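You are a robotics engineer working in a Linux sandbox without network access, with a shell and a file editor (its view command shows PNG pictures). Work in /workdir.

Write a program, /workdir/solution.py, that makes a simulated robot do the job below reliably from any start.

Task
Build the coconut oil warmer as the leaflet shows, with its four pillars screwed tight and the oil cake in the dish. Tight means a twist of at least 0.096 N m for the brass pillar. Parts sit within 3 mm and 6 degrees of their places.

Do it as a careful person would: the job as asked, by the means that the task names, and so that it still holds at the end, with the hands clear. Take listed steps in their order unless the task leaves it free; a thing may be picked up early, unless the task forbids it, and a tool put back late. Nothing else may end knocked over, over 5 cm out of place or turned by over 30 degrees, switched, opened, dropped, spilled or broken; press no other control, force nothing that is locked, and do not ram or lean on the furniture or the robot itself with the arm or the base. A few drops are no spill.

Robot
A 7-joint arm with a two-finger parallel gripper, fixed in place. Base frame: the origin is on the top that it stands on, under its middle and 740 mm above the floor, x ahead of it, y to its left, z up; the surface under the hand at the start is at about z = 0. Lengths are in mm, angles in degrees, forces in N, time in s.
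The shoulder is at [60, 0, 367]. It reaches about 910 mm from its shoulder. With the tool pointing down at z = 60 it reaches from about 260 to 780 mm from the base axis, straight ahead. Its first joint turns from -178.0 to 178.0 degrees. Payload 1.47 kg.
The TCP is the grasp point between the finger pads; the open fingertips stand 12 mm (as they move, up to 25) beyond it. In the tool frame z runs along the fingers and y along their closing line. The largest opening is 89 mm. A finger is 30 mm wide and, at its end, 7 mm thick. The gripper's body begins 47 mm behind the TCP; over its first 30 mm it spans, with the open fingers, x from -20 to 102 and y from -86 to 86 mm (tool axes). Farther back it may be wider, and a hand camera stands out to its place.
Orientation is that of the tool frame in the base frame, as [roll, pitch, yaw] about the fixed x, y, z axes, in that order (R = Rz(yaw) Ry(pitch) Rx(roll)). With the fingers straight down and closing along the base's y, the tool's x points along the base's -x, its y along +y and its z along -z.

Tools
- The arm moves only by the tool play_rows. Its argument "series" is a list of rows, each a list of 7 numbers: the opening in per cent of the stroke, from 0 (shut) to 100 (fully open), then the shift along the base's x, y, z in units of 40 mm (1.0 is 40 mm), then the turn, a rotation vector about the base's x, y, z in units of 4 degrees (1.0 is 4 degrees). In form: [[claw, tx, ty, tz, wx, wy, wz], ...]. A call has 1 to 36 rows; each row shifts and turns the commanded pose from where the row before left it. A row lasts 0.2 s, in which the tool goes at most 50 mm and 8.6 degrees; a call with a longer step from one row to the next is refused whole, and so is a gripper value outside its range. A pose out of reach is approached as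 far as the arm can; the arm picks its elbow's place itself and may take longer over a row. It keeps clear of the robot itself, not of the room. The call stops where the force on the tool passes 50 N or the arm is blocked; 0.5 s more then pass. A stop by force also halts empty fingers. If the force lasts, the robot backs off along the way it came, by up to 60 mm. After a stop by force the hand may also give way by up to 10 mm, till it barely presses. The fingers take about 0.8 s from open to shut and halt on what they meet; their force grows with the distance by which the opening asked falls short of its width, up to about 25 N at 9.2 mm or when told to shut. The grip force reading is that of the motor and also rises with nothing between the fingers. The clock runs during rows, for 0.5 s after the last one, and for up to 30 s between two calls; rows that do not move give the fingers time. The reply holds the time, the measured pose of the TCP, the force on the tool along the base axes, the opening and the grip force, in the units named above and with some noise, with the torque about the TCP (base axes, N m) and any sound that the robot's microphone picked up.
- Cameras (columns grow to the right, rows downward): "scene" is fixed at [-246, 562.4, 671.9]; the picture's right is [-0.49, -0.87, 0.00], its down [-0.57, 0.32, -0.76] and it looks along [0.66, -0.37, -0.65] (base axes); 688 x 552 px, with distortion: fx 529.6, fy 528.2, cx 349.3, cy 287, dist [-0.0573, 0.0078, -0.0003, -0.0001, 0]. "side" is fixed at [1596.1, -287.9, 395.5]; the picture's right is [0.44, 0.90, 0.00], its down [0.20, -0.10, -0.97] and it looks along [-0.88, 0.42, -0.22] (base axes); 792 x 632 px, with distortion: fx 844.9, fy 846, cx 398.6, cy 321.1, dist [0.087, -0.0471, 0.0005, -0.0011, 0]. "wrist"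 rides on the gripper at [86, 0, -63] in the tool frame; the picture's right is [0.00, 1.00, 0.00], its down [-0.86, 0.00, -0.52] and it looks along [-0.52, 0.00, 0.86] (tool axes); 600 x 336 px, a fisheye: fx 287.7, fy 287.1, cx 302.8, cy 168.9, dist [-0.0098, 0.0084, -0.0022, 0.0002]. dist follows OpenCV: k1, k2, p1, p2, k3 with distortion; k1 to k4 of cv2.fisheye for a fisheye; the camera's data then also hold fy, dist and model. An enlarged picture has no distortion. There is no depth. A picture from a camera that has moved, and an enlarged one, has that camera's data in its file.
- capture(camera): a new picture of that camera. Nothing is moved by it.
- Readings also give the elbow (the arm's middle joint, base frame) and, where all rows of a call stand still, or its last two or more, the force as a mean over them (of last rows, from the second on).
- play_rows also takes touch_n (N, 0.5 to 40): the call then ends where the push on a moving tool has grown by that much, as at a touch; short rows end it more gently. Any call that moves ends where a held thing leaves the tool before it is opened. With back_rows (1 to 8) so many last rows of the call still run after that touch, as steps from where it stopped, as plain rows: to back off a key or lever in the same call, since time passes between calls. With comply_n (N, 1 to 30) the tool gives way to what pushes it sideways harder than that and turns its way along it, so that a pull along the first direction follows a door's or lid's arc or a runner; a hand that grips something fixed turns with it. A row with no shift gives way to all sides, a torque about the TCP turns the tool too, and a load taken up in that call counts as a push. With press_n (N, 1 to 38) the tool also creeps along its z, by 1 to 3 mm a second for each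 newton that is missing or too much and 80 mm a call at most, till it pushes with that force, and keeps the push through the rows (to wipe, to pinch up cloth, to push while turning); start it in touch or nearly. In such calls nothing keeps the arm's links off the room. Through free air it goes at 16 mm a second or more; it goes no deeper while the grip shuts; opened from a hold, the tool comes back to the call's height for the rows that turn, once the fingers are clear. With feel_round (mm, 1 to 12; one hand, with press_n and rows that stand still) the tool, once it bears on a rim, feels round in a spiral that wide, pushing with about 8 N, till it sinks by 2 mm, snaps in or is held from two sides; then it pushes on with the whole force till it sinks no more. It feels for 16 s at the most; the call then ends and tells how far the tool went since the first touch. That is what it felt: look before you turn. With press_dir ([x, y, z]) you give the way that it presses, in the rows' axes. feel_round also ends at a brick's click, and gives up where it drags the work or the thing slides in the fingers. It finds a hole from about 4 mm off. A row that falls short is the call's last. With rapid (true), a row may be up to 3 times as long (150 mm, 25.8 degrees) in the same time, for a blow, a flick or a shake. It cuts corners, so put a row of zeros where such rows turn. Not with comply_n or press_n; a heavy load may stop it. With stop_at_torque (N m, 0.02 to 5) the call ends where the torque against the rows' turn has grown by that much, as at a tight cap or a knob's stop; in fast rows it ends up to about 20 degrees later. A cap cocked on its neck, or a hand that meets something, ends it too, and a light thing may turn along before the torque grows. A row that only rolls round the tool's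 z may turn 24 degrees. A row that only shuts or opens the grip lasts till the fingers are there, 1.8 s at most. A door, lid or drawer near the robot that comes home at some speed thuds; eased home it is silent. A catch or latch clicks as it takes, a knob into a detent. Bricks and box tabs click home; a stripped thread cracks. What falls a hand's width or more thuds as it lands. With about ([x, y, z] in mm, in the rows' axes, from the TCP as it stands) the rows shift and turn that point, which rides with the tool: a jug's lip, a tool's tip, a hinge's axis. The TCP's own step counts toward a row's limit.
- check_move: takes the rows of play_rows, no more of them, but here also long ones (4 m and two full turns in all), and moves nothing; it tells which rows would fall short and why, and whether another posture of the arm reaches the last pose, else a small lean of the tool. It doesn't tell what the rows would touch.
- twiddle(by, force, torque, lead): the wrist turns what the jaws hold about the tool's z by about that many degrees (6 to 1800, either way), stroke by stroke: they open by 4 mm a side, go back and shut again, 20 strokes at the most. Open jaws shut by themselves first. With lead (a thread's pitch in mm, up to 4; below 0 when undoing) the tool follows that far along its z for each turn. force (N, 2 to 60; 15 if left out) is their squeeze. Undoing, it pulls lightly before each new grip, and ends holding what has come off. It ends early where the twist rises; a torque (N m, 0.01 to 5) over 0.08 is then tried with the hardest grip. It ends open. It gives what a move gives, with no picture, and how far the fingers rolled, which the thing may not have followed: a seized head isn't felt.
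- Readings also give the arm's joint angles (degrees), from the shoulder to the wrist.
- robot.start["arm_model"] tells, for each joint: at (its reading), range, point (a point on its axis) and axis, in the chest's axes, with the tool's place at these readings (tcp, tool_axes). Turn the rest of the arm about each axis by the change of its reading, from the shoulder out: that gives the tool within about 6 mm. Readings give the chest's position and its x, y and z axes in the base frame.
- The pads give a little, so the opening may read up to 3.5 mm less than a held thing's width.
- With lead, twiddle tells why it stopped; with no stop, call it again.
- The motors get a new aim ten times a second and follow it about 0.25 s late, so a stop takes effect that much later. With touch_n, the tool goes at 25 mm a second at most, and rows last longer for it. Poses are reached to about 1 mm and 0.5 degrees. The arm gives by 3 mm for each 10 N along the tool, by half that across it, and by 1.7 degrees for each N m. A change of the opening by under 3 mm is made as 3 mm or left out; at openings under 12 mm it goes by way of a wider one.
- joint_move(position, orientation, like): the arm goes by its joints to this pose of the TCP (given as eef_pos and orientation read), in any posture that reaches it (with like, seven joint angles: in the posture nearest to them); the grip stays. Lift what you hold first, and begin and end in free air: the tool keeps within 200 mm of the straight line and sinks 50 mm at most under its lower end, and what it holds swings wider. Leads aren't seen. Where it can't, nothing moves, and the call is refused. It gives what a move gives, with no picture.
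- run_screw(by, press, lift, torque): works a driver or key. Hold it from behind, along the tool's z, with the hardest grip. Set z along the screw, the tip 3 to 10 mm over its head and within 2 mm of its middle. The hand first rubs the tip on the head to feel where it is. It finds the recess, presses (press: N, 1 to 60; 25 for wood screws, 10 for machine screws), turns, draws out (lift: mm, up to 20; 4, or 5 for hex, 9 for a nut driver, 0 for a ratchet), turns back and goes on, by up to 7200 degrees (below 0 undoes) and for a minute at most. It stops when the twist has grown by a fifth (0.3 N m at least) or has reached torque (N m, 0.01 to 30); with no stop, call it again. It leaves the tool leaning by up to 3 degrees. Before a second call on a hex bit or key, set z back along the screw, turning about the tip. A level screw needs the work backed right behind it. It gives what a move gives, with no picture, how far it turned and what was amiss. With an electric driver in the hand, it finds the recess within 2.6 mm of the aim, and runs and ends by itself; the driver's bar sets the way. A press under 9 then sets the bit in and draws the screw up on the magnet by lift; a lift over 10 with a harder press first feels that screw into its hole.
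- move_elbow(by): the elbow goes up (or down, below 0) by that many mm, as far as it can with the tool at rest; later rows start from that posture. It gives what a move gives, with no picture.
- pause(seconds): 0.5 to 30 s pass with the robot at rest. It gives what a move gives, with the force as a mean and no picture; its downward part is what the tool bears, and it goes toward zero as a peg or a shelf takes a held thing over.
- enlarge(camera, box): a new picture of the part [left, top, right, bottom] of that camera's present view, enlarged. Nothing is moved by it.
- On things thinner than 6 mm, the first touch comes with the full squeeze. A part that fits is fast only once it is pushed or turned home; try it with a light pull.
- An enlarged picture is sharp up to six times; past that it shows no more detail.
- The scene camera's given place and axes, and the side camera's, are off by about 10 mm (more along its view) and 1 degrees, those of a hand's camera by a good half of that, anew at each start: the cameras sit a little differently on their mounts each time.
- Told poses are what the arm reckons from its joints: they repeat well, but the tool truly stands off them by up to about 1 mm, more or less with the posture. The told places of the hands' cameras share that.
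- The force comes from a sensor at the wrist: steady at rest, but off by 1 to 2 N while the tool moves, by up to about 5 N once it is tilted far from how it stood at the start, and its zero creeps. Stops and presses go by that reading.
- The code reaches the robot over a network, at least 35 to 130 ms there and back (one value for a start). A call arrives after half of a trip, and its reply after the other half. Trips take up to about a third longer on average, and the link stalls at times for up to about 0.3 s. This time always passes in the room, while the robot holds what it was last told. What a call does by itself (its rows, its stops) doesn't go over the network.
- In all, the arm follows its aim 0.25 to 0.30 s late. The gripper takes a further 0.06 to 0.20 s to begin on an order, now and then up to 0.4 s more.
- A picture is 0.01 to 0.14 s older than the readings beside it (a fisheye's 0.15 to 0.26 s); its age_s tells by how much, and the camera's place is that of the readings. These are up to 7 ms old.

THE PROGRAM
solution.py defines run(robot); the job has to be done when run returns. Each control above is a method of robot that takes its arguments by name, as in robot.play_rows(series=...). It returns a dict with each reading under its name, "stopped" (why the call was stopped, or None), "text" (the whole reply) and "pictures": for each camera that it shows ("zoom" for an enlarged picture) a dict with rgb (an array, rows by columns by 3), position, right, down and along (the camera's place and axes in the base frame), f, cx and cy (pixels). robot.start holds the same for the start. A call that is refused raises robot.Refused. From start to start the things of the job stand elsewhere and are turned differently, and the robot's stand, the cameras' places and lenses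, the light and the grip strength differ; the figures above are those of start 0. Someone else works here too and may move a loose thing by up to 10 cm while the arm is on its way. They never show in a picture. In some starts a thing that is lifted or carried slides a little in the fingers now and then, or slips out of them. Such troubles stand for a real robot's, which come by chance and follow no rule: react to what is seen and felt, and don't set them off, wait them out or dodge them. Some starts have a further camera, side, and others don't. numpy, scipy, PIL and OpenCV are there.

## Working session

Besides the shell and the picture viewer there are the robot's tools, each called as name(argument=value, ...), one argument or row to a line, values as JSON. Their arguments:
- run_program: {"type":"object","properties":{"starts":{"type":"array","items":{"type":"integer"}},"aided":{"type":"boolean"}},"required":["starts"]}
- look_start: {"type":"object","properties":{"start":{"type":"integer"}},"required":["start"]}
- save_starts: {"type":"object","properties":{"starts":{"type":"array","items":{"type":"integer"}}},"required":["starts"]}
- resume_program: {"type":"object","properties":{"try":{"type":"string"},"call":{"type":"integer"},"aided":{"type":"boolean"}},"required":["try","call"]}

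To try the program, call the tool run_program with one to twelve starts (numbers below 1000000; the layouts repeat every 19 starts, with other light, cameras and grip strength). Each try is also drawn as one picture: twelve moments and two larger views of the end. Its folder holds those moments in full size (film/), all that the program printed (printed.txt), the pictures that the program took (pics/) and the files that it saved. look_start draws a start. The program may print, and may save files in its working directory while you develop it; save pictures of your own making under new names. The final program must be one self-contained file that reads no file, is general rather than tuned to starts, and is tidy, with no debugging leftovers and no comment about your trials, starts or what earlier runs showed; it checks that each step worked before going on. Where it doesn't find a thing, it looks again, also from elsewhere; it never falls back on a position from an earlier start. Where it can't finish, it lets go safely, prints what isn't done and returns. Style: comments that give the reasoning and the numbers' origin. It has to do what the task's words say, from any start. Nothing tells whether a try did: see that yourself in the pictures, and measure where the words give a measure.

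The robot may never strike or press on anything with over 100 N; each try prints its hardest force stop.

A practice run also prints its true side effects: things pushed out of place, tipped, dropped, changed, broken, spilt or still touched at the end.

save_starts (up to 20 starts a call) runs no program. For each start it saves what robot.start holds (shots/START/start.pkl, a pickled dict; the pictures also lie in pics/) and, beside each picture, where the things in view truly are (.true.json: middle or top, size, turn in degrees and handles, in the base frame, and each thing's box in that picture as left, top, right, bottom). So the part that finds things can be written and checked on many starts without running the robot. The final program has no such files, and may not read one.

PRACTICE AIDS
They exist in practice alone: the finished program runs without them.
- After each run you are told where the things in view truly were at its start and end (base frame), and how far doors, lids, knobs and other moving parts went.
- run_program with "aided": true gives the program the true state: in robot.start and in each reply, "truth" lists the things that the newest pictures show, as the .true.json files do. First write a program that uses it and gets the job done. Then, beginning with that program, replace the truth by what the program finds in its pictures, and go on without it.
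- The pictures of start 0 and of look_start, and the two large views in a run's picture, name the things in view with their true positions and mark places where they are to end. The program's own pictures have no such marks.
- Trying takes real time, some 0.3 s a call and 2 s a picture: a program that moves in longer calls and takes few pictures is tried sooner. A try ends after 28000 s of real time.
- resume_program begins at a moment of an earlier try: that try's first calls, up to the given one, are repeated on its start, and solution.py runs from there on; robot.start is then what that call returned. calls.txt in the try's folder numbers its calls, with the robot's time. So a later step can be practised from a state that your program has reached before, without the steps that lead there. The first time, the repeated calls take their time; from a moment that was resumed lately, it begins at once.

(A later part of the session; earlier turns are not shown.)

```bash
cd /workdir/dev && cat p2.py
```

```text
# ------------------------------------------------------------------------------ pictures

class View:
    """A wrist picture. `mount` is the correction to the camera's told pose, in its own axes."""

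    def __init__(self, picture, mount, balls):
        self.picture, self.mount, self.balls = picture, mount, balls
        self.told = told_pose(picture)
        self.rgb = cv2.GaussianBlur(picture["rgb"].astype(np.float32), (0, 0), 0.9)
        self.slopes = [cv2.Sobel(self.rgb, -1, *order, scale=1 / 8) for order in ((1, 0), (0, 1))]
        # An edge must stand well out of the grain, which most of a picture consists of.
        self.slope = np.sqrt((self.slopes[0] ** 2 + self.slopes[1] ** 2).sum(2))
        self.least_slope = max(2.0, 3 * float(np.median(self.slope)))
        self._edge_distances = self._colours = None

    @property
    def eye(self):
        return (self.told @ self.mount)[:3, 3]

    def project(self, points):
        return project(self.picture, self.told @ self.mount, points)

    def inside(self, pixels):
        return ((pixels > 3) & (pixels < np.array(self.rgb.shape[1::-1]) - 4)).all(-1)

    def scale(self, point):
        """Pixels per mm at a point."""
        return self.picture["f"] / max(carry(inverse(self.told), point)[2], 30)

    def hidden(self, points, things):
        """Which of the points lie in or behind one of the things, or behind the hand."""
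        lengths = np.linalg.norm(self.eye - points, axis=1)
        rays = (self.eye - points) / lengths[:, None]
        steps = np.r_[np.arange(0.5, 20), np.arange(20, 100, 2.5), np.arange(100, 520, 5.0)]
        marks = points + np.minimum(steps[:, None], lengths)[..., None] * rays
        offsets = self.balls[:, None, :3] - points
        along = (offsets * rays).sum(2)
        near = (offsets ** 2).sum(2) - along ** 2 < (self.balls[:, 3:] + 1) ** 2
        # Balls within 35 mm of the lens stand for the camera itself.
        behind_hand = (near & (along > 0) & (along < lengths - 35)).any(0)
        return behind_hand | (clearance(things, marks, 1.0) < -0.1).any(0)

    def outline(self, things, others):
        """Points and tangents of those edges of the things that are in sight."""
        pieces = [(carry(thing.pose, points), tangents @ thing.pose[:3, :3].T)
                  for thing in things for solid in thing.solids if solid.sharp
                  for points, tangents in solid.contour(carry(inverse(thing.pose), self.eye))]
        points, tangents = (np.vstack(part) for part in zip(*pieces))
        keep = self.inside(self.project(points))
        keep[keep] = ~self.hidden(points[keep], things + others)
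        return points[keep], tangents[keep]

    def normals(self, points, tangents):
        run = self.project(points + 0.1 * tangents) - self.project(points)
        return run[:, ::-1] * [1, -1] / (np.linalg.norm(run, axis=1, keepdims=True) + 1e-9)

    def edge_distances(self):
        """For eight directions, each pixel's distance from an edge with that normal."""
        if self._edge_distances is None:
            channel = (self.slopes[0] ** 2 + self.slopes[1] ** 2).argmax(2)[..., None]
            dx, dy = (np.take_along_axis(slope, channel, 2)[..., 0] for slope in self.slopes)
            edges = cv2.Canny((16 * dx).astype(np.int16), (16 * dy).astype(np.int16),
                              10 * self.least_slope, 16 * self.least_slope, L2gradient=True) > 0
            angle = np.arctan2(dy, dx)
            masks = [edges & (np.abs(np.sin(angle - k * np.pi / 8)) < 0.36) for k in range(8)]
            self._edge_distances = np.array([
                cv2.distanceTransform((~mask).astype(np.uint8), cv2.DIST_L2, 3) for mask in masks])
        return self._edge_distances

    def misfit(self, points, tangents, placed, cap, distances):
        """For each placing of an outline, its mean distance from like edges, as a share of `cap`."""
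        normals = self.normals(points, tangents)
        bins = np.round(np.arctan2(normals[:, 1], normals[:, 0]) / (np.pi / 8)).astype(int) % 8
        pixels = self.project(placed)
        seen = self.inside(pixels)
        column, row = np.moveaxis(np.round(pixels * seen[..., None]).astype(int), 2, 0)
        return np.where(seen, np.minimum(distances[bins, row, column] / cap, 1), 1).mean(1)

    def snap(self, points, tangents, window):
        """Finds for each point the edge across its tangent, up to `window` pixels off.

        Returns the indices of the points that have one, the edges' pixels and the normals.
        """
        pixels, normals = self.project(points), self.normals(points, tangents)
        steps = np.arange(-window - 0.5, window + 0.6, 0.5)
        grid = (pixels[:, None] + steps[:, None] * normals[:, None]).astype(np.float32)
        dx, dy = (cv2.remap(slope, grid, None, cv2.INTER_CUBIC) for slope in self.slopes)
        nx, ny = normals[:, 0, None, None], normals[:, 1, None, None]
        across = np.linalg.norm(dx * nx + dy * ny, axis=2)
        aslant = np.linalg.norm(dx * ny - dy * nx, axis=2)[:, 1:-1]
        before, here, after = across[:, :-2], across[:, 1:-1], across[:, 2:]
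        peak = (here > before) & (here >= after) & (here > self.least_slope) & (here > 2 * aslant)
        merit = peak * np.sqrt(here) * np.exp(-(steps[1:-1] / window) ** 2)
        found = np.flatnonzero(peak.any(1))
        best = found, merit[found].argmax(1)
        vertex = 0.25 * (before[best] - after[best]) / (before[best] - 2 * here[best] + after[best])
        offsets = steps[1:-1][best[1]] + vertex
        return found, pixels[found] + offsets[:, None] * normals[found], normals[found]

    def colours(self):
        """Sorts the pixels into soft classes.

        Light and colour cast differ, so colours are logarithms of ratios, taken against the
        cream table nearby. Against it teal has 0.3 to 0.6 less red, brass, wood and amber
        0.1 to 0.9 more red or less blue, and white and grey things about 0.1 more blue.
        """
        if self._colours is None:
            log = np.log(self.rgb + 8)
            tone = np.dstack([log[..., 0] - log[..., 1], log[..., 1] - log[..., 2], log.mean(2)])
            busy = cv2.GaussianBlur(ramp(self.slope, 6, 14), (0, 0), 4)
            cream = (np.abs(tone - [0.03, 0.2, 5.3]) < [0.1, 0.16, 0.7]).all(2) & (busy < 0.03)
            table = np.median(tone[cream], 0) if cream.any() else tone.mean((0, 1))
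            for spread in (40, 20):
                bare = (np.abs(tone - table) < [0.05, 0.06, 0.5]).all(2) & (busy < 0.03)
                total = cv2.GaussianBlur(tone * bare[..., None], (0, 0), spread)
                share = cv2.GaussianBlur(bare.astype(np.float32), (0, 0), spread)[..., None]
                table = (total + 0.05 * table) / (share + 0.05)
            red, yellow, light = np.moveaxis(tone - table, 2, 0)
            teal = ramp(-red, 0.14, 0.26)
            warm = np.maximum(ramp(red, 0.05, 0.1), ramp(yellow, 0.14, 0.26))
            grey = np.maximum(ramp(-light, 0.25, 0.4) * ramp(-yellow, -0.03, 0.03),
                              ramp(-light, 0.8, 1.0)) * (1 - teal) * (1 - warm)
            white = ramp(-yellow, 0.025, 0.06) * ramp(light, -0.25, -0.1) * (1 - teal)
            self._colours = {"teal": teal, "warm": warm, "grey": grey, "white": white,
                             "table": (1 - teal) * (1 - warm) * (1 - grey) * (1 - white),
                             "print": ramp(busy, 0.1, 0.35)}
        return self._colours

    def share(self, colour, points):
        """How much of a colour class shows at each of a grid of points: -1 to 1, 0 out of sight."""
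        share = 2 * self.colours()[colour].astype(np.float32) - 1
        return cv2.remap(share, self.project(points).astype(np.float32), None, cv2.INTER_LINEAR)

    def plan(self, colour, height):
        """A colour class laid out on MAP at a height."""
        return self.share(colour, MAP + [0, 0, height])


def told_pose(picture):
    pose = shift(*picture["position"])
    axes = np.column_stack([picture[name] for name in ("right", "down", "along")])
    pose[:3, :3] = Rotation.from_matrix(axes).as_matrix()
    return pose


def project(lens, camera, points):
    local = carry(inverse(camera), points)
    flat = local[..., :2] / np.maximum(local[..., 2:], 1e-3)
    if lens.get("model") == "fisheye":
        radius = np.linalg.norm(flat, axis=-1, keepdims=True) + 1e-9
        angle = np.arctan(radius)
        flat *= angle * np.polyval([*lens["dist"][::-1], 1], angle ** 2) / radius
    return flat * [lens["f"], lens.get("fy", lens["f"])] + [lens["cx"], lens["cy"]]


# ------------------------------------------------------------------------------ finding things

# A plan of all that the arm can reach, in cells about two pixels of a wide picture across.
CELL = 5.0
MAP = np.dstack([*np.meshgrid(np.arange(-500, 1000, CELL), np.arange(-950, 950, CELL)),
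                 np.zeros((380, 300))])

# How each loose thing looks from above: its colour, the heights between which it is as
# wide as its ground plan, that ground plan, and the turn after which it repeats.
LOOKS = {"slate": ("grey", (3, 19), (105, 75), 180), "plate": ("grey", (12, 20), (59, 59), 90),
         "rack": ("warm", (0, 22), (80, 50), 180), "cup": ("warm", (0, 14), 21.5, 0),
         "chimney": ("warm", (3, 53), 30, 0), "dish": ("teal", (12, 42), 29, 0),
         "lid": ("teal", (5, 8), 29, 0), "tealight": ("white", (16, 18), 18, 0),
         "cake": ("white", (15, 17), 20, 0)}


def mean_over(plan, solid, yaw, inner, outer):
    """For each cell, the plan's mean over a band round a solid's ground plan put there."""
    reach = int((np.linalg.norm(solid.at) + solid.radius + max(outer, 0)) / CELL) + 1
    x, y = CELL * np.mgrid[-reach:reach + 1, -reach:reach + 1][::-1]
    distance = solid.footprint(carry(turn(z=-yaw), np.dstack([x, y, 0 * x])))
    band = ((distance > inner) & (distance < outer)).astype(np.float32)
    return cv2.filter2D(plan, -1, band / band.sum(), borderType=cv2.BORDER_CONSTANT)


def candidates(view, kind, count=3):
    """Poses at which a wide picture shows a patch of the kind's colour and size on the table."""
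    colour, heights, size, period = LOOKS[kind]
    # Seen aslant a thing hides the table on one side at its foot, on the other at its top.
    own = np.min([view.plan(colour, height) for height in heights], 0)
    table = np.max([view.plan("table", height) for height in heights], 0)
    solid, yaws = Solid(size, 0, 1), np.arange(0, max(period, 1), 6)
    scores = np.array([(1 + mean_over(own, solid, yaw, -9, -1))
                       * np.maximum(mean_over(table - own, solid, yaw, 5, 20), 0) / 4
                       for yaw in yaws])
    score, best_yaw = scores.max(0), yaws[scores.argmax(0)]
    for _ in range(count):
        cell = np.unravel_index(score.argmax(), score.shape)
        if score[cell] < 0.33:
            return
        yield shift(*MAP[cell]) @ turn(z=best_yaw[cell])
        score[np.linalg.norm(MAP - MAP[cell], axis=2) < solid.radius + 15] = -1


def colour_of(part):
    """Pillars, dipper and brush, which aren't looked for one by one at first, are all warm."""
    return LOOKS.get(part.kind, ["warm"])[0]


def stray_patches(view, part, slate, others):
    """Places where a wide picture shows the part's colour, and nothing known accounts for it."""
    stray = view.plan(colour_of(part), 12) > 0.2
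    stray[stray] = np.linalg.norm(MAP[stray] - view.eye * [1, 1, 0], axis=1) < 520
    cells = MAP[stray] + [0, 0, 12]
    rays = (view.eye - cells) / (view.eye[2] - 12)
    # A part may lie on the slate, so only what stands above its top counts against that.
    stray[stray] = ~(view.hidden(cells - 8 * rays, others) | view.hidden(cells + 9 * rays, [slate]))
    _, _, sizes, centres = cv2.connectedComponentsWithStats(stray.astype(np.uint8))
    areas = sizes[:, cv2.CC_STAT_AREA] * CELL ** 2
    full = 2 * part.radius * max(part.height, 2 * part.radius)
    places = [MAP[0, 0] + [*CELL * centre, 0] for centre, area in zip(centres, areas)
              if 0.15 * full < area < 2.5 * full]
    # Patches at the limit of the search may be scraps of the floor.
    return [place for place in places if np.linalg.norm((place - view.eye)[:2]) < 440]


def resting_poses(views, wides, part, others, place, reach):
    """The poses that best match some close-ups, of all in which a fallen part may lie near a place.

    At each spot and in each attitude the part is let down on what is known to be there.
    Colours are read in the wide pictures, which show enough table to judge them by.
    """
    pitch = 2.5
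    span = reach + np.hypot(part.radius, part.height / 2) + pitch
    run = np.arange(-span, span + pitch, pitch)
    plan = np.dstack(np.meshgrid(place[0] + run, place[1] + run, 0, indexing="ij"))
    ground = np.max([z * (clearance(others, plan + z * UP, 1.0) < 0.8) for z in range(170)], 0)
    offsets = np.array(list(itertools.product(np.arange(-reach, reach + 1, 4.0), repeat=2)))

    # Edges of what is known speak neither for nor against a pose.
    charts = []
    for view in views:
        scale, distances = view.scale(place), view.edge_distances().copy()
        explained = np.zeros(distances.shape[1:], np.uint8)
        for pixel in view.project(view.outline(others, [])[0]):
            cv2.circle(explained, np.round(pixel).astype(int), int(2.5 * scale), 1, -1)
        distances[:, explained > 0] = np.maximum(distances[:, explained > 0], 2.4 * scale)
        charts.append((4 * scale, distances))

    leans = (0, 15, 30, 50, 72, 90, 108, 130, 155, 180) if part.round else (0, 10, 20, 32)
    headings = 36 if part.round else 24
    attitudes = [turn(z=yaw) @ turn(y=angle) @ turn(z=spin) for angle in leans
                 for yaw in np.linspace(0, 360, int(headings * np.sin(np.radians(angle))) + 1, False)
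                 for spin in ([0] if part.round else range(0, 90, 8))]
    skin, trials = part.skin() - [0, 0, part.height / 2], []
    # The spots are 4 mm apart, so a part may overlap a wall a little without lying on top of it.
    spokes = skin[:, :2] / np.linalg.norm(skin[:, :2], axis=1, keepdims=True)
    inset = skin - 3 * np.column_stack([spokes, 2 * skin[:, 2] / part.height])
    for attitude in attitudes:
        turned = carry(attitude, skin)
        cells = np.round((offsets[:, None] + carry(attitude, inset)[:, :2] + span) / pitch).astype(int)
        props = ground[cells[..., 0], cells[..., 1]] - turned[:, 2]
        middles = np.column_stack([place[:2] + offsets, props.max(1)])
        # To stay as it is, it needs a prop on either side of its middle.
        ahead = turned @ toward(heading(attitude[:, 2])) > 0
        costs = np.abs(props[:, ahead].max(1) - props[:, ~ahead].max(1)) / 50
        centre, body = np.median(middles, 0), middles[:, None] + 0.7 * turned[::len(turned) // 30 + 1]
        model = Thing(part.kind, shift(*centre) @ attitude @ shift(z=-part.height / 2))
        for view, wide, chart in zip(views, wides, charts):
            points, tangents = (array[::len(array) // 60 + 1] for array in view.outline([model], []))
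            placed = points + (middles - centre)[:, None]
            misfit = view.misfit(points, tangents, placed, *chart) if len(points) else 1
            costs += (misfit - 0.25 * wide.share(colour_of(part), body).mean(1)) / len(views)
        trials.append((costs.min(), shift(*middles[costs.argmin()] - centre) @ model.pose))
    poses = []
    for _, pose in sorted(trials, key=lambda trial: trial[0]):
        if all(apart(pose, other) > 15 or pose[:3, 2] @ other[:3, 2] < 0.93 for other in poses):
            poses.append(pose)
    return poses[:6]


def find_leaflet(views, others):
    """The leaflet's pose in wide pictures, or None.

    Trials are made wherever a leaning sheet would show print, with bare table before it.
    """
    def summed(colour, height):
        return sum(view.plan(colour, height) for view in views)

    slope = np.tan(np.radians(LEAFLET_LEAN))
    terms = [(summed("table", 0), Solid((200, 12), 0, 1, (0, -18)), 0.6),
             (summed("table", 8), Solid((200, 6), 0, 1, (0, 10)), -1.0),
             (summed("print", 300), Solid((200, 10), 0, 1, (0, 300 * slope)), -0.5),
             (1.0 * (clearance(others, MAP + [0, 0, 8]) < 0), Solid((205, 80), 0, 1, (0, 85)), -30.0)]
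    for height in (40, 130, 220):
        printed = summed("print", height) - summed("table", height)
        terms.append((printed, Solid((205, 15), 0, 1, (0, height * slope)), 0.6))
        terms += [(printed, Solid((15, 15), 0, 1, (x, height * slope)), -0.15) for x in (-230, 230)]
    peaks = []
    for yaw in range(0, 360, 6):
        score = sum(weight * mean_over(plan, solid, yaw, -99, 0) for plan, solid, weight in terms)
        peaks.append((score.max(), yaw, MAP[np.unravel_index(score.argmax(), score.shape)]))

    # An outline finds edges anywhere in the print, but only the right one has none outside it.
    along = np.linspace(0.05, 0.95, 20)
    border = np.array([(x, 306 * t, 0) for t in along for x in (-232, 232)]
                      + [(420 * t - 210, y, z) for t in along for y, z in ((328, 0), (-11, 19))])
    trials = [(18, None)]       # right poses score 25 or more, wrong ones about 10 at most
    for _, yaw, foot in sorted(peaks, key=lambda peak: -peak[0])[:10]:
        pivot = shift(*foot) @ turn(z=yaw)
        leaflet = Thing("leaflet", pivot @ turn(x=90 - LEAFLET_LEAN))
        for view in views:
            support = match([view], leaflet, [], others, [30, 30, 0, 0, 0, 5], pivot)
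            outside = carry(leaflet.pose, border)
            calm = -view.share("print", outside[None])[0] * ~view.hidden(outside, others)
            trials.append((support * calm.sum(), leaflet.pose))
    return max(trials, key=lambda trial: trial[0])[1]


def match(views, thing, riders, others, reach, pivot=None):
    """Moves a thing, with what rides on it, till its edges lie on those in some pictures.

    `reach` is how far it may be off: three shifts and three turns, in the axes of `pivot`
    (its own pose if none is given). Returns the share of its edge points that are borne out.
    """
    reach, start = np.array(reach, float), thing.pose
    pivot = start if pivot is None else pivot
    scale = np.mean([view.scale(thing.middle()) for view in views])

    def motion(change):
        return pivot @ nudge(change) @ inverse(pivot)

    def outlines():
        pieces = [(view, *view.outline([thing] + riders, others)) for view in views]
        return [piece for piece in pieces if len(piece[1]) >= 15]

    # First a grid of poses is tried, as fine as some thousands of them allow.
    pieces = [(view, *(array[::len(array) // 120 + 1] for array in arrays)) for view, *arrays in outlines()]
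    if not pieces:
        return 0.0
    lever = np.radians(np.linalg.norm(pieces[0][1] - pivot[:3, 3], axis=1).mean())
    travel, pitch = reach * [1, 1, 1, lever, lever, lever], 1.0
    while np.prod(2 * np.round(travel / pitch) + 1) > 12000 / len(pieces):
        pitch *= 1.1
    counts = np.round(travel / pitch).astype(int)
    axes = [np.arange(-n, n + 1) * far / max(n, 1) for n, far in zip(counts, reach)]
    shifts = np.array(list(itertools.product(*axes[:3])))
    cap, trials = 1.5 * pitch * scale, []
    for angles in itertools.product(*axes[3:]):
        turned, costs = motion([0, 0, 0, *angles]), 0
        for view, points, tangents in pieces:
            placed = carry(turned, points) + (shifts @ pivot[:3, :3].T)[:, None]
            costs += view.misfit(points, tangents, placed, cap, view.edge_distances())
        trials.append((costs.min(), [*shifts[costs.argmin()], *angles]))
    change, free = np.array(min(trials)[1]), reach > 0

    # Then the best of them is refined by least squares, in ever narrower windows.
    tolerance = max(1.3, 0.45 * scale)
    for window in (max(cap, 3 * tolerance), 2 * tolerance, 1.3 * tolerance):
        thing.put(motion(change) @ start, thing.on)
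        pieces, edges = outlines(), []
        if not pieces:
            return 0.0
        for view, points, tangents in pieces:
            found, pixels, normals = view.snap(points, tangents, window)
            edges.append((view, carry(inverse(motion(change)), points[found]), pixels, normals))

        def misses(values):
            change[free] = values
            moved = motion(change)
            return np.concatenate([((view.project(carry(moved, anchors)) - pixels) * normals).sum(1)
                                   for view, anchors, pixels, normals in edges])

        result = least_squares(lambda values: np.r_[misses(values), 0.3 * values / reach[free]], change[free],
                               bounds=(-2 * reach[free], 2 * reach[free]), loss="cauchy", f_scale=window / 4)
        borne_out = (np.abs(misses(result.x)) < tolerance).sum()
    thing.put(motion(change) @ start, thing.on)
    return float(borne_out / sum(len(points) for _, points, _ in pieces))


def measure_mount(sightings, slate):
    """The camera's mount, from pictures of the slate, each with the pose that fits it there.

    The slate lies flat and still, so one mount and one pose must explain them all.
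    Returns the mount and the worst picture's median miss in mm, and sets the slate's pose.
    """
    edges = []
    for view, pose in sightings:
        slate.put(pose)
        points, tangents = view.outline([slate], [])
        found, pixels, normals = view.snap(points, tangents, 2.5)
        edges.append((view, carry(inverse(pose), points[found]), pixels, normals))
    start = shift(*pose[:2, 3]) @ turn(z=heading(pose[:, 0]))

    def misses(values):
        slate.put(start @ nudge([values[6], values[7], 0, 0, 0, values[8]]))
        for view, points, pixels, normals in edges:
            seen = project(view.picture, view.told @ nudge(values[:6]), carry(slate.pose, points))
            yield ((seen - pixels) * normals).sum(1) / view.scale(start[:3, 3])

    values = np.zeros(9)
    for loss in ("linear", "cauchy"):
        values = least_squares(lambda v: np.concatenate(list(misses(v))), values,
                               loss=loss, f_scale=0.3).x
    return nudge(values[:6]), max(np.median(np.abs(miss)) for miss in misses(values))
```

```bash
cd /workdir/dev && cat p3.py
```

```text
# ------------------------------------------------------------------------------ the arm

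SHOULDER = np.array([60.0, 0.0, 367.0])
UPPER_ARM, FOREARM = 297.7, 351.2       # from the arm model: shoulder to elbow to wrist
FOREARM_CRANK = 12.7                    # and the angle of the forearm's roll axis to that line


def tool_turn(yaw, tilt=0.0):
    """Fingers down and camera toward `yaw`; a tilt leans the fingers that way too."""
    return turn(z=yaw) @ turn(y=-tilt) @ turn(x=180)


def polar(pose):
    """A tool pose as radius, azimuth and height, yaw from that azimuth, and two tilts."""
    azimuth = heading(pose[:3, 3] - SHOULDER)
    roll, pitch, yaw = Rotation.from_matrix((pose @ turn(x=180))[:3, :3]).as_euler("xyz", True)
    radius = np.linalg.norm(pose[:2, 3] - SHOULDER[:2])
    return np.array([radius, azimuth, pose[2, 3], wrap(yaw - azimuth), -pitch, roll])


def from_polar(radius, azimuth, height, yaw=0.0, tilt=0.0, roll=0.0):
    place = SHOULDER * [1, 1, 0] + radius * toward(azimuth) + [0, 0, height]
    return shift(*place) @ tool_turn(azimuth + yaw, tilt) @ turn(x=roll)


def posture(pose):
    """Elbow, wrist and the wrist's bend, in and sideways, with the elbow up; None if out of reach.

    The wrist lies 247 mm behind the TCP and 76 mm in toward the shoulder. It can be 135
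    to 649 mm from the shoulder and bend in by 97 degrees, and the last joint turns 175
    degrees either way. A wall may be close behind the stand, so the elbow must stay over that.
    """
    _, azimuth, _, yaw, _, _ = polar(pose)
    along, outward = pose[:3, 2], toward(azimuth)
    aside = outward - (outward @ along) * along
    wrist = pose[:3, 3] - 247 * along - 76 * aside / np.linalg.norm(aside)
    span = np.linalg.norm(wrist - SHOULDER)
    off_base = 140 - 115 * ramp(wrist[2], 450, 570)
    if not 155 < span < 643 or (wrist - SHOULDER) @ outward < off_base or abs(yaw) > 162:
        return None
    line = (wrist - SHOULDER) / span
    outward, across = toward(heading(line)), toward(heading(line) + 90)
    up = UP - line[2] * line
    run = (UPPER_ARM ** 2 - FOREARM ** 2 + span ** 2) / (2 * span)
    elbow = SHOULDER + run * line + np.sqrt(UPPER_ARM ** 2 - run ** 2) * up / np.linalg.norm(up)
    pitches = [heading([-link[2], link @ outward]) for link in (wrist - elbow, along)]
    bend = pitches[0] - FOREARM_CRANK - pitches[1]
    if bend > 95 or (elbow - SHOULDER) @ outward < -105:
        return None
    # The forearm rolls to lean the tool sideways, and the last joint has to make up for that.
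    # With the wrist nearly straight or bent out, it would roll over and fling the elbow aside.
    side = np.degrees(np.arcsin(along @ across))
    if abs(side) > 3:
        roll = heading([abs(bend), side * np.sign(bend)])
        if abs(roll) > (70 if bend > 0 and np.hypot(bend, side) > 18 else 33) or abs(yaw + 1.3 * roll) > 163:
            return None
    return elbow, wrist, bend, side


def blend(start, end, share):
    pose = turn(*share * turn_between(start, end)) @ start
    pose[:3, 3] = start[:3, 3] + share * (end[:3, 3] - start[:3, 3])
    return pose


def stride(start, end):
    """How far the hand's outer parts go between two polar poses: sideways, and in all."""
    change = end - start
    arc = np.radians(change[..., 1]) * (start[..., 0] + end[..., 0]) / 2
    sideways = np.hypot(change[..., 0], arc) + 1.7 * np.linalg.norm(change[..., 3:], axis=-1)
    return sideways, np.hypot(sideways, change[..., 2])


class Arm:
    """Moves the arm through poses and takes its pictures."""

    def __init__(self, robot):
        self.robot, self.hand = robot, Thing("hand")
        self.lens = robot.start["pictures"]["wrist"]
        # The TCP's readings stand off the camera's told places by a fixed mm or so.
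        self.offset = (told_pose(self.lens) @ inverse(CAMERA))[:3, 3] - robot.start["eef_pos"]
        self._read(robot.start)
        self.aim, self.claw, self.mount = self.pose, 100.0, np.eye(4)

    @property
    def pose(self):
        return self.hand.pose

    @property
    def opening(self):
        return self.reading["width"]

    def _read(self, reading):
        self.reading, pose = reading, shift(*self.offset + reading["eef_pos"])
        pose[:3, :3] = Rotation.from_euler("xyz", reading["orientation"], degrees=True).as_matrix()
        self.hand.put(pose)
        return reading

    def act(self, control, **arguments):
        """Runs a control that leaves the tool where it sees fit."""
        reply = self._read(getattr(self.robot, control)(**arguments))
        self.aim = self.pose
        return reply

    def _rows(self, poses):
        return [[self.claw, *((b[:3, 3] - a[:3, 3]) / 40).tolist(), *(turn_between(a, b) / 4).tolist()]
                for a, b in zip(poses, poses[1:])]

    def reaches(self, path):
        """The arm's own word on a path, which is thinned to the rows that one call takes."""
        series = self._rows([self.aim] + path[::-(len(path) // 36 + 1)][::-1])
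        return "every row is in reach" in self.robot.check_move(series=series)["text"]

    def follow(self, path, step=40.0, **guard):
        """Goes along a path, `step` mm a row and gently at its ends. Returns why it stopped, if so."""
        path = [self.aim] + path
        lengths = np.cumsum([0] + [1e-6 + max(np.linalg.norm(b[:3, 3] - a[:3, 3]) / step,
                                              np.linalg.norm(turn_between(a, b)) / 8)
                                   for a, b in zip(path, path[1:])])
        paces = np.ones(int(lengths[-1]) + 1)
        if step > 10:
            paces = np.r_[0.3, 0.7, paces[1:], 0.6, 0.3, 0.1] if lengths[-1] > 0.2 else paces
        marks = np.interp(np.cumsum(paces) / paces.sum() * lengths[-1], lengths, range(len(path)))
        legs = np.minimum(marks.astype(int), len(path) - 2)
        rows = self._rows([self.aim] + [blend(path[i], path[i + 1], mark - i)
                                        for i, mark in zip(legs, marks)])
        for first in range(0, len(rows), 36):
            stopped = self.act("play_rows", series=rows[first:first + 36], **guard)["stopped"]
            if stopped:
                return stopped
        # The joints stick by some tenths of a mm, so only half of what is left is a lasting error.
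        if apart(self.pose, path[-1]) < 2:
            self.aim = blend(path[-1], self.pose, 0.5)
        return None

    def go(self, path, step=40.0, **guard):
        """Like `follow`, but it has to arrive. After a press the arm's own aim is some mm off."""
        for way in (path, path[-1:], path[-1:]):
            stopped = self.follow(way, step, **guard)
            if stopped:
                raise Trouble(f"a move was stopped: {stopped}")
            if apart(self.pose, path[-1]) < 2.5:
                return
        raise Trouble("the arm fell short of a pose")

    def raise_elbow(self):
        """The elbow drifts sideways from move to move, which may be toward the wall."""
        sideways = toward(polar(self.pose)[1] + 90)
        if abs((self.reading["elbow"] - SHOULDER) @ sideways) > 50:
            self.act("move_elbow", by=100)

    def cruise(self, path, step):
        """Goes along a path through free air, in short pieces where the elbow is apt to drift."""
        def steady(pose):
            links = posture(pose)
            return links and abs(links[2]) > 20 and abs(links[3]) < 6

        # It drifts when the tool is swung, turned or tilted, as the joints share that among them.
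        change = np.abs(polar(path[-1]) - polar(self.aim))
        pieces = max(change[1] / 40, 0 if all(map(steady, path)) else change[3:].sum() / 25)
        for piece in np.array_split(path, min(int(pieces) + 1, len(path))):
            self.go(list(piece), step)
            self.raise_elbow()

    def settle(self, pose, points):
        """Goes to a pose nearby till these points of the tool frame are within 0.35 mm, seen from above."""
        for _ in range(4):
            self.go([pose])
            if np.abs(carry(self.pose, points) - carry(pose, points))[:, :2].max() < 0.35:
                break

    def grip(self, opening):
        """Opens the fingers so wide, or shuts them with all their force if told 0."""
        claw = float(np.clip(100 * opening / OPEN, 0, 100))
        if claw != self.claw:
            self.claw = claw
            self._read(self.robot.play_rows(series=[[claw, 0, 0, 0, 0, 0, 0]]))

    def rest(self):
        """Waits till a picture, which is up to 0.26 s old, shows the arm standing still."""
        self._read(self.robot.pause(seconds=0.5))

    def _view(self, picture):
        self.hand.put(told_pose(picture) @ inverse(CAMERA))
        balls = hand_balls(self.opening)
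        balls[:, :3] = carry(self.pose, balls[:, :3])
        return View(picture, self.mount, balls)

    def wide_view(self):
        return self._view(self.robot.capture(camera="wrist")["pictures"]["wrist"])

    def close_up(self, thing, margin):
        """An enlarged picture of a thing's place and so many mm round it; None if out of view."""
        ring = [(thing.radius + margin) * toward(angle) + [0, 0, z]
                for angle in range(0, 360, 30) for z in (-margin / 2, thing.height + margin / 2)]
        return self.enlarge(carry(thing.pose, np.array(ring)))

    def enlarge(self, points):
        pixels = project(self.lens, self.pose @ CAMERA @ self.mount, points)
        # Beyond 45 degrees from its axis an enlarged picture would be stretched out of use.
        low, high = np.clip([pixels.min(0), pixels.max(0)], [70, 0], [530, 336])
        if (high - low).min() < 15:
            return None
        reply = self.robot.enlarge(camera="wrist", box=[*low.tolist(), *high.tolist()])
        return self._view(reply["pictures"]["zoom"])
```

```bash
cd /workdir/dev && cat p4.py
```

```text
# ------------------------------------------------------------------------------ keeping clear

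ROOM = 22.0             # kept round the hand on its way, for what the shapes leave out
OVER_LOOSE = 175.0      # a TCP this high clears the racked brush (133 mm) with the fingertips


class World:
    """What stands where, and how much room it leaves."""

    def __init__(self, hand):
        self.hand = hand
        self.loose = [Thing(kind) for kind in LOOKS]
        fixtures = [Thing("leaflet"), Thing("rest"), Thing("stand", np.eye(4))]
        self.things = self.loose + fixtures
        self.things += [Thing(kind, shift(x, y, RACK_FLOOR), self["rack"]) for kind, x, y in RACK_PLACES]
        self.table = []         # places where things have lain, so where the table surely is

    def __getitem__(self, kind):
        return next(thing for thing in self.things if thing.kind == kind)

    @property
    def held(self):
        return next((thing for thing in self.things if thing.on is self.hand), None)

    def known(self, but=None):
        """The things whose poses are known, without `but` and what rides on it."""
        return [thing for thing in self.things if thing.pose is not None and not thing.rides(but)]

    def fit(self, views, thing, reach, pivot=None):
        riders = [other for other in self.things if other is not thing and other.rides(thing)]
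        return match(views, thing, riders, self.known(but=thing), reach, pivot)

    def gap(self, part, move=0):
        """A part's least distance from the other things, were it moved so; below 0 if it is sunk in one."""
        return clearance(self.known(but=part), carry(part.pose, part.skin()) + move).min()

    def credit(self, views, wides, part):
        """How well some pictures bear out a fallen part's pose; 0 if it can't be lying so."""
        pose, others = part.pose, self.known(but=part)
        skin = carry(pose, part.skin())
        rests = abs(min(self.gap(part), skin[:, 2].min())) < 4
        body = part.middle() + 0.7 * (skin - part.middle())
        colours = np.concatenate([wide.share(colour_of(part), body[None])[0][~wide.hidden(body, others)]
                                  for wide in wides])
        seen, whole = ([len(view.outline([part], screens)[0]) for view in views] for screens in (others, []))
        # A scrap of an outline fits anywhere, so a third of it must be in sight.
        if (not (rests or any(alike(pose, known, 10, 20) for known in part.likely))
                or 3 * sum(seen) <= sum(whole) or colours.sum() <= -0.3 * len(colours)):
            return 0
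        # Pictures from different postures disagree by a mm or so.
        supports = []
        for view in views:
            supports.append(self.fit([view], part, [1, 1, 0, 0, 0, 0], shift(*part.middle())))
            part.put(pose)
        # A freer fit matches more easily, and upside down is the least likely.
        return np.average(supports, weights=seen) - 0.05 * (not level(pose)) - 0.04 * (lean(pose) > 135)

    def fit_fallen(self, views, wides, part, guess):
        """Fits a part first at a guessed height and lean, then freely. Returns credit and pose."""
        part.put(guess)
        self.fit(views, part, *part.freedom(10))
        first = self.credit(views, wides, part), part.pose
        self.fit(views, part, [5, 5, 5, 9, 9, 3 * (not part.round)], part.pose @ shift(z=part.height / 2))
        return max(first, (self.credit(views, wides, part), part.pose), key=lambda find: find[0])

    def room(self, poses, balls, but=()):
        """At each tool pose, the balls' least gap from things and wall, and from the table."""
        centres = np.array([carry(pose, balls[:, :3]) for pose in poses])
        things = [thing for thing in self.known(but=self.hand) if thing not in but]
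        gaps, leaflet = clearance(things, centres, 80.0), self["leaflet"].pose
        if leaflet is not None:
            # The leaflet has its back to the wall, which is 290 mm or more behind its foot.
            behind = (centres - leaflet[:3, 3]) @ toward(heading(leaflet[:, 0]) + 90)
            gaps = np.minimum(gaps, 280 - behind)
        return (gaps - balls[:, 3]).min(1), (centres[..., 2] - balls[:, 3]).min(1)

    def arm_fits(self, poses):
        """Whether the poses are in reach, with the forearm, of 55 mm radius, clear of things."""
        postures = [posture(pose) for pose in poses]
        if not all(postures):
            return False
        elbows, wrists, _, _ = zip(*postures)
        return clearance(self.known(but=self.hand), np.linspace(elbows, wrists, 8), 66.0).min() > 65

    def routes(self, start, goal, balls, cramped):
        """Clear ways between two tool poses, each as a list of legs, the best first.

        The legs join points over either end and in the middle of the arm's reach, where the
        tool can turn and tilt freely. A load is carried low, in case it slips. The empty
        hand rather goes over the tallest loose thing, in case that has been moved.
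        A `cramped` way, as from under the stand's platform, may wind and makes do with less room.
        """
        a, b = polar(start), polar(goal)
        nodes = [end + [0, 0, rise, 0, 0, 0] for rise in range(0, 220, 24) for end in (a, b)]
        for share, radius, height in itertools.product((0, 0.5, 1), (330, 440, 560), range(150, 420, 50)):
            node = a + share * (b - a)
            nodes.append(np.r_[radius, node[1], height, node[3:]])
        # A tilted tool may have to be righted, or brought into the arm's plane, before it turns.
        for end, rise, kept in itertools.product((a, b), (48, 120, 192), ((1, 0, 0), (0, 1, 0), (0, 0, 0))):
            if np.hypot(*end[4:]) > 15:
                nodes += [np.r_[radius, end[1], end[2] + rise, end[3:] * kept] for radius in (end[0], 480)]
        if cramped:
            scatter = np.random.default_rng(0).uniform([-50, -16, 0, 0, -12, 0], [90, 16, 140, 0, 12, 0], (70, 6))
            nodes += [*a + scatter, *b + scatter]

        def gaps(poses):
            return np.minimum(*self.room(poses, balls))

        # Near its ends a way may be as tight as they are, and has to open out from there.
        leaving, arriving = np.minimum(gaps([start, goal]) - 1, 6)
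        if arriving < -3:
            return

        def clear(steps):
            poses = [from_polar(*step) for step in steps]
            needed = np.minimum(leaving + stride(a, steps)[0] / 2, arriving + stride(b, steps)[0] / 2)
            inner = [pose for pose in poses if apart(pose, start) > 30]
            return ((not inner or self.arm_fits(inner))
                    and (gaps(poses) >= np.minimum(needed, ROOM / 3 if cramped else ROOM)).all())

        nodes = np.array(nodes[:2] + [node for node in nodes[2:] if clear(node[None])])
        sideways, lengths = stride(nodes[:, None], nodes)
        heights = (nodes[:, None, 2] + nodes[:, 2]) / 2
        toll = heights / 150 if self.held else 2 * ramp(OVER_LOOSE - heights, 0, 50)
        costs, legs = lengths + toll * sideways + 30, {}
        while True:
            totals, onward = dijkstra(costs, indices=1, return_predecessors=True)
            if np.isinf(totals[0]):
                return
            hops, here = [], 0
            while here != 1:
                hops.append((here, onward[here]))
                here = onward[here]
            for i, j in hops:
                if (i, j) not in legs:
                    steps = np.linspace(nodes[i], nodes[j], int(lengths[i, j] / 12) + 2)
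                    legs[i, j] = [from_polar(*step) for step in steps[1:]] if clear(steps) else None
            blocked = [hop for hop in hops if legs[hop] is None]
            if not blocked:
                yield [legs[hop] for hop in hops]
            for i, j in blocked or [max(hops, key=lambda hop: lengths[hop])]:
                costs[i, j] = costs[j, i] = np.inf

    def free_spots(self):
        """Bare places between those where things have lain, roomy and in easy reach."""
        spots = np.array([a + share * (b - a) for a, b in itertools.combinations(self.table, 2)
                          for share in np.linspace(0, 1, 9)])
        gaps = np.min([clearance(self.known(but=self.hand), spots + [0, 0, z], 110.0)
                       for z in (8, 80)], 0)
        radii = np.linalg.norm((spots - SHOULDER)[:, :2], axis=1)
        # The tool leans outward more easily far from the shoulder, and inward near it.
        for radius in (520, 420, 520, 420):
            spot = spots[(gaps - np.maximum(np.abs(radii - radius) - 30, 0) / 2).argmax()]
            yield spot
            gaps[np.linalg.norm(spots - spot, axis=1) < 70] = -np.inf


# ------------------------------------------------------------------------------ looking about

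SURE = 0.65             # right fits bear out 0.75 or more of their edges, wrong ones under 0.6


class Scout:
    """Takes the arm from place to place, and keeps the world's poses true to its pictures."""

    def __init__(self, robot, arm, world):
        self.arm, self.world, self.slate = arm, world, world["slate"]
        self.calibrated = False
        # The scene camera is aimed at the middle of the work, well clear of the walls.
        scene = robot.start["pictures"]["scene"]
        place, along = np.array(scene["position"]), np.array(scene["along"])
        self.middle = heading(place - along * place[2] / along[2] - SHOULDER)

    def try_travel(self, goal, opening=OPEN):
        """Goes to a pose and comes to rest there. False, and no move, if there is no clear way."""
        arm, load = self.arm, self.world.held
        balls = np.vstack([hand_balls(arm.opening), load.balls(load.local, 1) if load else hand_balls(opening)])
        routes = [self.world.routes(arm.aim, goal, balls, cramped) for cramped in (False, True)]
        for legs in itertools.chain(*(itertools.islice(ways, 10) for ways in routes)):
            if arm.reaches(sum(legs, [])):
                if load is None:
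                    arm.claw = 100 * opening / OPEN
                for leg in legs:
                    arm.cruise(leg, 32.0 if load else 45.0)
                arm.rest()
                return True
        return False

    def travel(self, goal, opening=OPEN):
        if not self.try_travel(goal, opening):
            raise Trouble("there is no clear way for the arm")

    @staticmethod
    def lookout(radius, azimuth, yaw=0.0):
        """A pose from which the camera looks down on a place from about 0.5 m."""
        return from_polar(np.interp(radius, [150, 700], [375, 590]), azimuth, 400, yaw,
                          tilt=np.interp(radius, [150, 560], [8, 31]) * (yaw == 0))

    def lookouts(self, near=None):
        """Those with room for the hand: over a place and to either side of it, or else all round."""
        if near is None:
            poses = [self.lookout(radius, self.middle + aside)
                     for aside in (0, 25, -25, 55, -55, 85, -85) for radius in (230, 640)]
        else:
            radius, azimuth = polar(shift(*near))[:2]
            poses = [self.lookout(radius, azimuth + 14 * side, 70 * side) for side in (0, 1, -1)]
        return list(itertools.compress(poses, self.world.room(poses, hand_balls(OPEN))[0] > 2 * ROOM))

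    def stand_back(self, place):
        """Goes where the camera overlooks a place. False if there is no way."""
        return any(self.try_travel(lookout) for lookout in self.lookouts(place))

    def sight(self, thing, margin=12.0, sway=0.0):
        """Corrects the pose of a thing that may be `margin` off, or lean by `sway` about its foot.

        Returns how well a close-up bears it out; 0, and no change, if it isn't there.
        """
        reach, pivot = ([margin, margin, 0, sway, sway, 0], None) if sway else thing.freedom(margin)
        # Grey on grey and brass on wood show fewer edges. So does, from this side,
        # what was missed before and then turned out to be in its place after all.
        needed = SURE - 0.1 * (thing is self.slate or thing.rides(self.world["rack"]))
        if thing.last_seen is not None and np.linalg.norm(thing.last_seen - thing.middle()) < 2:
            needed -= 0.15
        view, before = self.arm.close_up(thing, margin + 4 + sway), thing.local
        support = self.world.fit([view], thing, reach, pivot) if view else 0
        if support > needed:
            return support
        thing.local = before
        return 0

    def identify(self, pose, kind):
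        """Takes a close-up of a patch and gives its place to the thing that fits it best."""
        world, (colour, _, _, period) = self.world, LOOKS[kind]
        pose = shift(z=REST_TOP * (kind == "plate")) @ pose
        view, trials = self.arm.close_up(Thing(kind, pose), 20), []
        if view is None:
            return
        rivals = [world[kind]] if period else [thing for thing in world.loose if thing.round
                                               and thing.on is None and colour_of(thing) == colour]
        for rival, spin in itertools.product(rivals, (0, 180) if period == 180 else (0,)):
            before, rival.local = rival.local, pose @ turn(z=spin)
            support = world.fit([view], rival, [16, 16, 0, 0, 0, 7 * bool(period)])
            if not self.calibrated:
                support = world.fit([view], rival, [3, 3, 14, 2, 2, 1])
            trials.append((support, rival, rival.pose))
            rival.local = before
        support, winner, pose = max(trials, key=lambda trial: trial[0])
        if support > SURE and winner.pose is None:
            winner.put(pose)
            world.table.append(pose[:3, 3] * [1, 1, 0])
            if kind == "plate":
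                world["rest"].put(shift(z=-REST_TOP) @ pose)

    def spot(self, view, thing):
        """Looks in a wide picture, and closer where it seems so, for a thing upright on the table."""
        def by_edges():
            """Glare can spoil a colour, but what was moved is within 10 cm of where it stood."""
            if thing.pose is None and thing.round and thing.last_seen is not None:
                model = Thing(thing.kind, shift(*thing.last_seen[:2]))
                around = self.arm.close_up(model, 110)
                if around and match([around], model, [], [], [105, 105, 0, 0, 0, 0]) > SURE:
                    yield model.pose

        for pose in itertools.chain(candidates(view, thing.kind), by_edges()):
            covered = view.hidden(pose[None, :3, 3] + [0, 0, 10], self.world.known())[0]
            if thing.pose is None and not covered:
                self.identify(pose, thing.kind)

    def examine(self, part, place):
        """Looks from three sides for a fallen part near a place. Returns pairs of credit and pose."""
        world, views, wides = self.world, [], []
        span = 50 + np.hypot(part.radius, part.height / 2)
        for lookout in self.lookouts(place):
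            view = self.try_travel(lookout) and self.arm.enlarge(
                place + list(itertools.product((-span, span), (-span, span), (0, 130))))
            if view:
                if not views:       # in falling it may have pushed the light things there aside
                    self.review(place, span + 20, GRIPS)
                views.append(view)
                wides.append(self.arm.wide_view())
        if len(views) < 2:
            return []
        poses = [pose for pose in part.likely if np.linalg.norm((pose[:3, 3] - place)[:2]) < span]
        poses += resting_poses(views, wides, part, world.known(), place, 44)
        finds = [world.fit_fallen(views, wides, part, pose) for pose in poses]
        # Its outline is much the same either way round.
        part.put(max(finds, key=lambda find: find[0])[1])
        finds.append(world.fit_fallen(views, wides, part, part.end_for_end()))
        part.put(None)
        return finds

    def spot_fallen(self, wide, part, tried):
        """Looks for a part where its colour shows, and round the place where it was last."""
        others = [thing for thing in self.world.known() if thing is not self.slate]
        last, finds = part.last_seen * [1, 1, 0], [(SURE - 0.05, None)]
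        places = stray_patches(wide, part, self.slate, others)
        places.sort(key=lambda place: np.linalg.norm(place - last))
        places.insert(int(any(np.linalg.norm(place - last) < 40 for place in places)), last)
        # On a thing of its own colour it makes no patch.
        for place in places[:4] + [last + 62 * toward(angle) for angle in (0, 180, 90, 270)]:
            if all(np.linalg.norm(place - other) > 25 for other in tried):
                tried.append(place)
                finds += self.examine(part, place)
            if any(credit > SURE + 0.03 for credit, _ in finds):
                break
        part.put(max(finds, key=lambda find: find[0])[1])
        if part.pose is not None:
            part.last_seen = part.middle()
            if part.kind in REVERSIBLE and lean(part.pose) > 90:
                part.put(part.end_for_end())

    def search(self, things):
        """Finds those of the things that are missing."""
        def missing():
            return [thing for thing in things if thing.local is None]

        if not missing():
            return
        tried, last = {thing: [] for thing in things}, missing()[0].last_seen
        for lookout in ([] if last is None else self.lookouts(last)) + self.lookouts():
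            if not self.try_travel(lookout):
                continue
            view = self.arm.wide_view()
            for thing in missing():
                if thing.kind in LOOKS and not thing.fallen:
                    self.spot(view, thing)
            for thing in missing():
                if thing.kind in GRIPS and thing.last_seen is not None and self.slate.local is not None:
                    self.spot_fallen(view, thing, tried[thing])
            if not missing():
                return
        raise Trouble(f"the {missing()[0].kind} is nowhere to be seen")

    def review(self, place, reach, kinds):
        """Checks the loose things of these kinds round a place."""
        for thing in self.world.loose:
            if (thing.kind in kinds and thing.on is None and thing.pose is not None
                    and apart(thing.pose, shift(*place)) < reach and not self.sight(thing)):
                thing.likely.append(thing.pose)     # it may only be hidden
                thing.lose()

    def unfold(self):
        """Rises over the leaflet, goes to the middle and takes a plain elbow-up posture there."""
        arm = self.arm
        high, last_joint = polar(arm.pose), arm.reading["joint angles"][6]
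        high[2:4] = 400, wrap(high[3] + last_joint) - last_joint
        arm.follow([from_polar(*high)])
        arm.follow([from_polar(*step) for step in np.linspace(high, [400, self.middle, 400, 0, 0, 0], 20)])
        goal = from_polar(400, self.middle, 400)
        arm.act("joint_move", position=(goal[:3, 3] - arm.offset).tolist(),
                orientation=Rotation.from_matrix(goal[:3, :3]).as_euler("xyz", True).tolist(),
                like=[self.middle, -15, 0, 120, 0, 75, 0])

    def calibrate(self):
        """Measures the camera's mount, which is off by up to 12 mm and a degree, on the slate.

        Turning the hand on the spot shows where the camera is about the tool's axis;
        two views from aside show how it is turned.
        """
        arm, slate = self.arm, self.slate
        slate.put(None)
        self.search([slate])
        radius, azimuth = polar(slate.pose)[:2]
        aside, views = np.degrees(80 / radius), []
        for swing, height, yaw in ((aside, 300, 0), (-aside, 300, 0),
                                   (0, 170, 0), (0, 170, -115), (0, 170, 115)):
            self.travel(from_polar(radius, azimuth + swing, height, yaw))
            views.append(arm.close_up(slate, 10))
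        for _ in range(2):
            flat = shift(*slate.pose[:2, 3]) @ turn(z=heading(slate.pose[:, 0]))
            sightings = []
            for view in views:
                slate.put(flat)
                self.world.fit([view], slate, [24, 24, 0, 0, 0, 4])
                if self.world.fit([view], slate, [3, 3, 14, 2, 2, 1]) > SURE:
                    sightings.append((view, slate.pose))
            if len(sightings) < 3:
                break
            mount, miss = measure_mount(sightings, slate)
            for view in views:
                view.mount = mount
        if len(sightings) < len(views) or miss > 0.5:
            raise Trouble("the camera's mount can't be measured")
        arm.mount, self.calibrated = mount, True

    def survey(self):
        """Finds the loose things and the leaflet, which tells where the wall is."""
        views, leaflet = [], self.world["leaflet"]
        for lookout in self.lookouts()[:6]:
            self.travel(lookout)
            views.append(self.arm.wide_view())
            for thing in self.world.loose:
                if thing.pose is None:
                    self.spot(views[-1], thing)
            if len(views) > 1:
                leaflet.put(find_leaflet(views[-2:], self.world.known(but=leaflet)))
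            if leaflet.pose is not None:
                return
        raise Trouble("the leaflet is nowhere to be seen")
```

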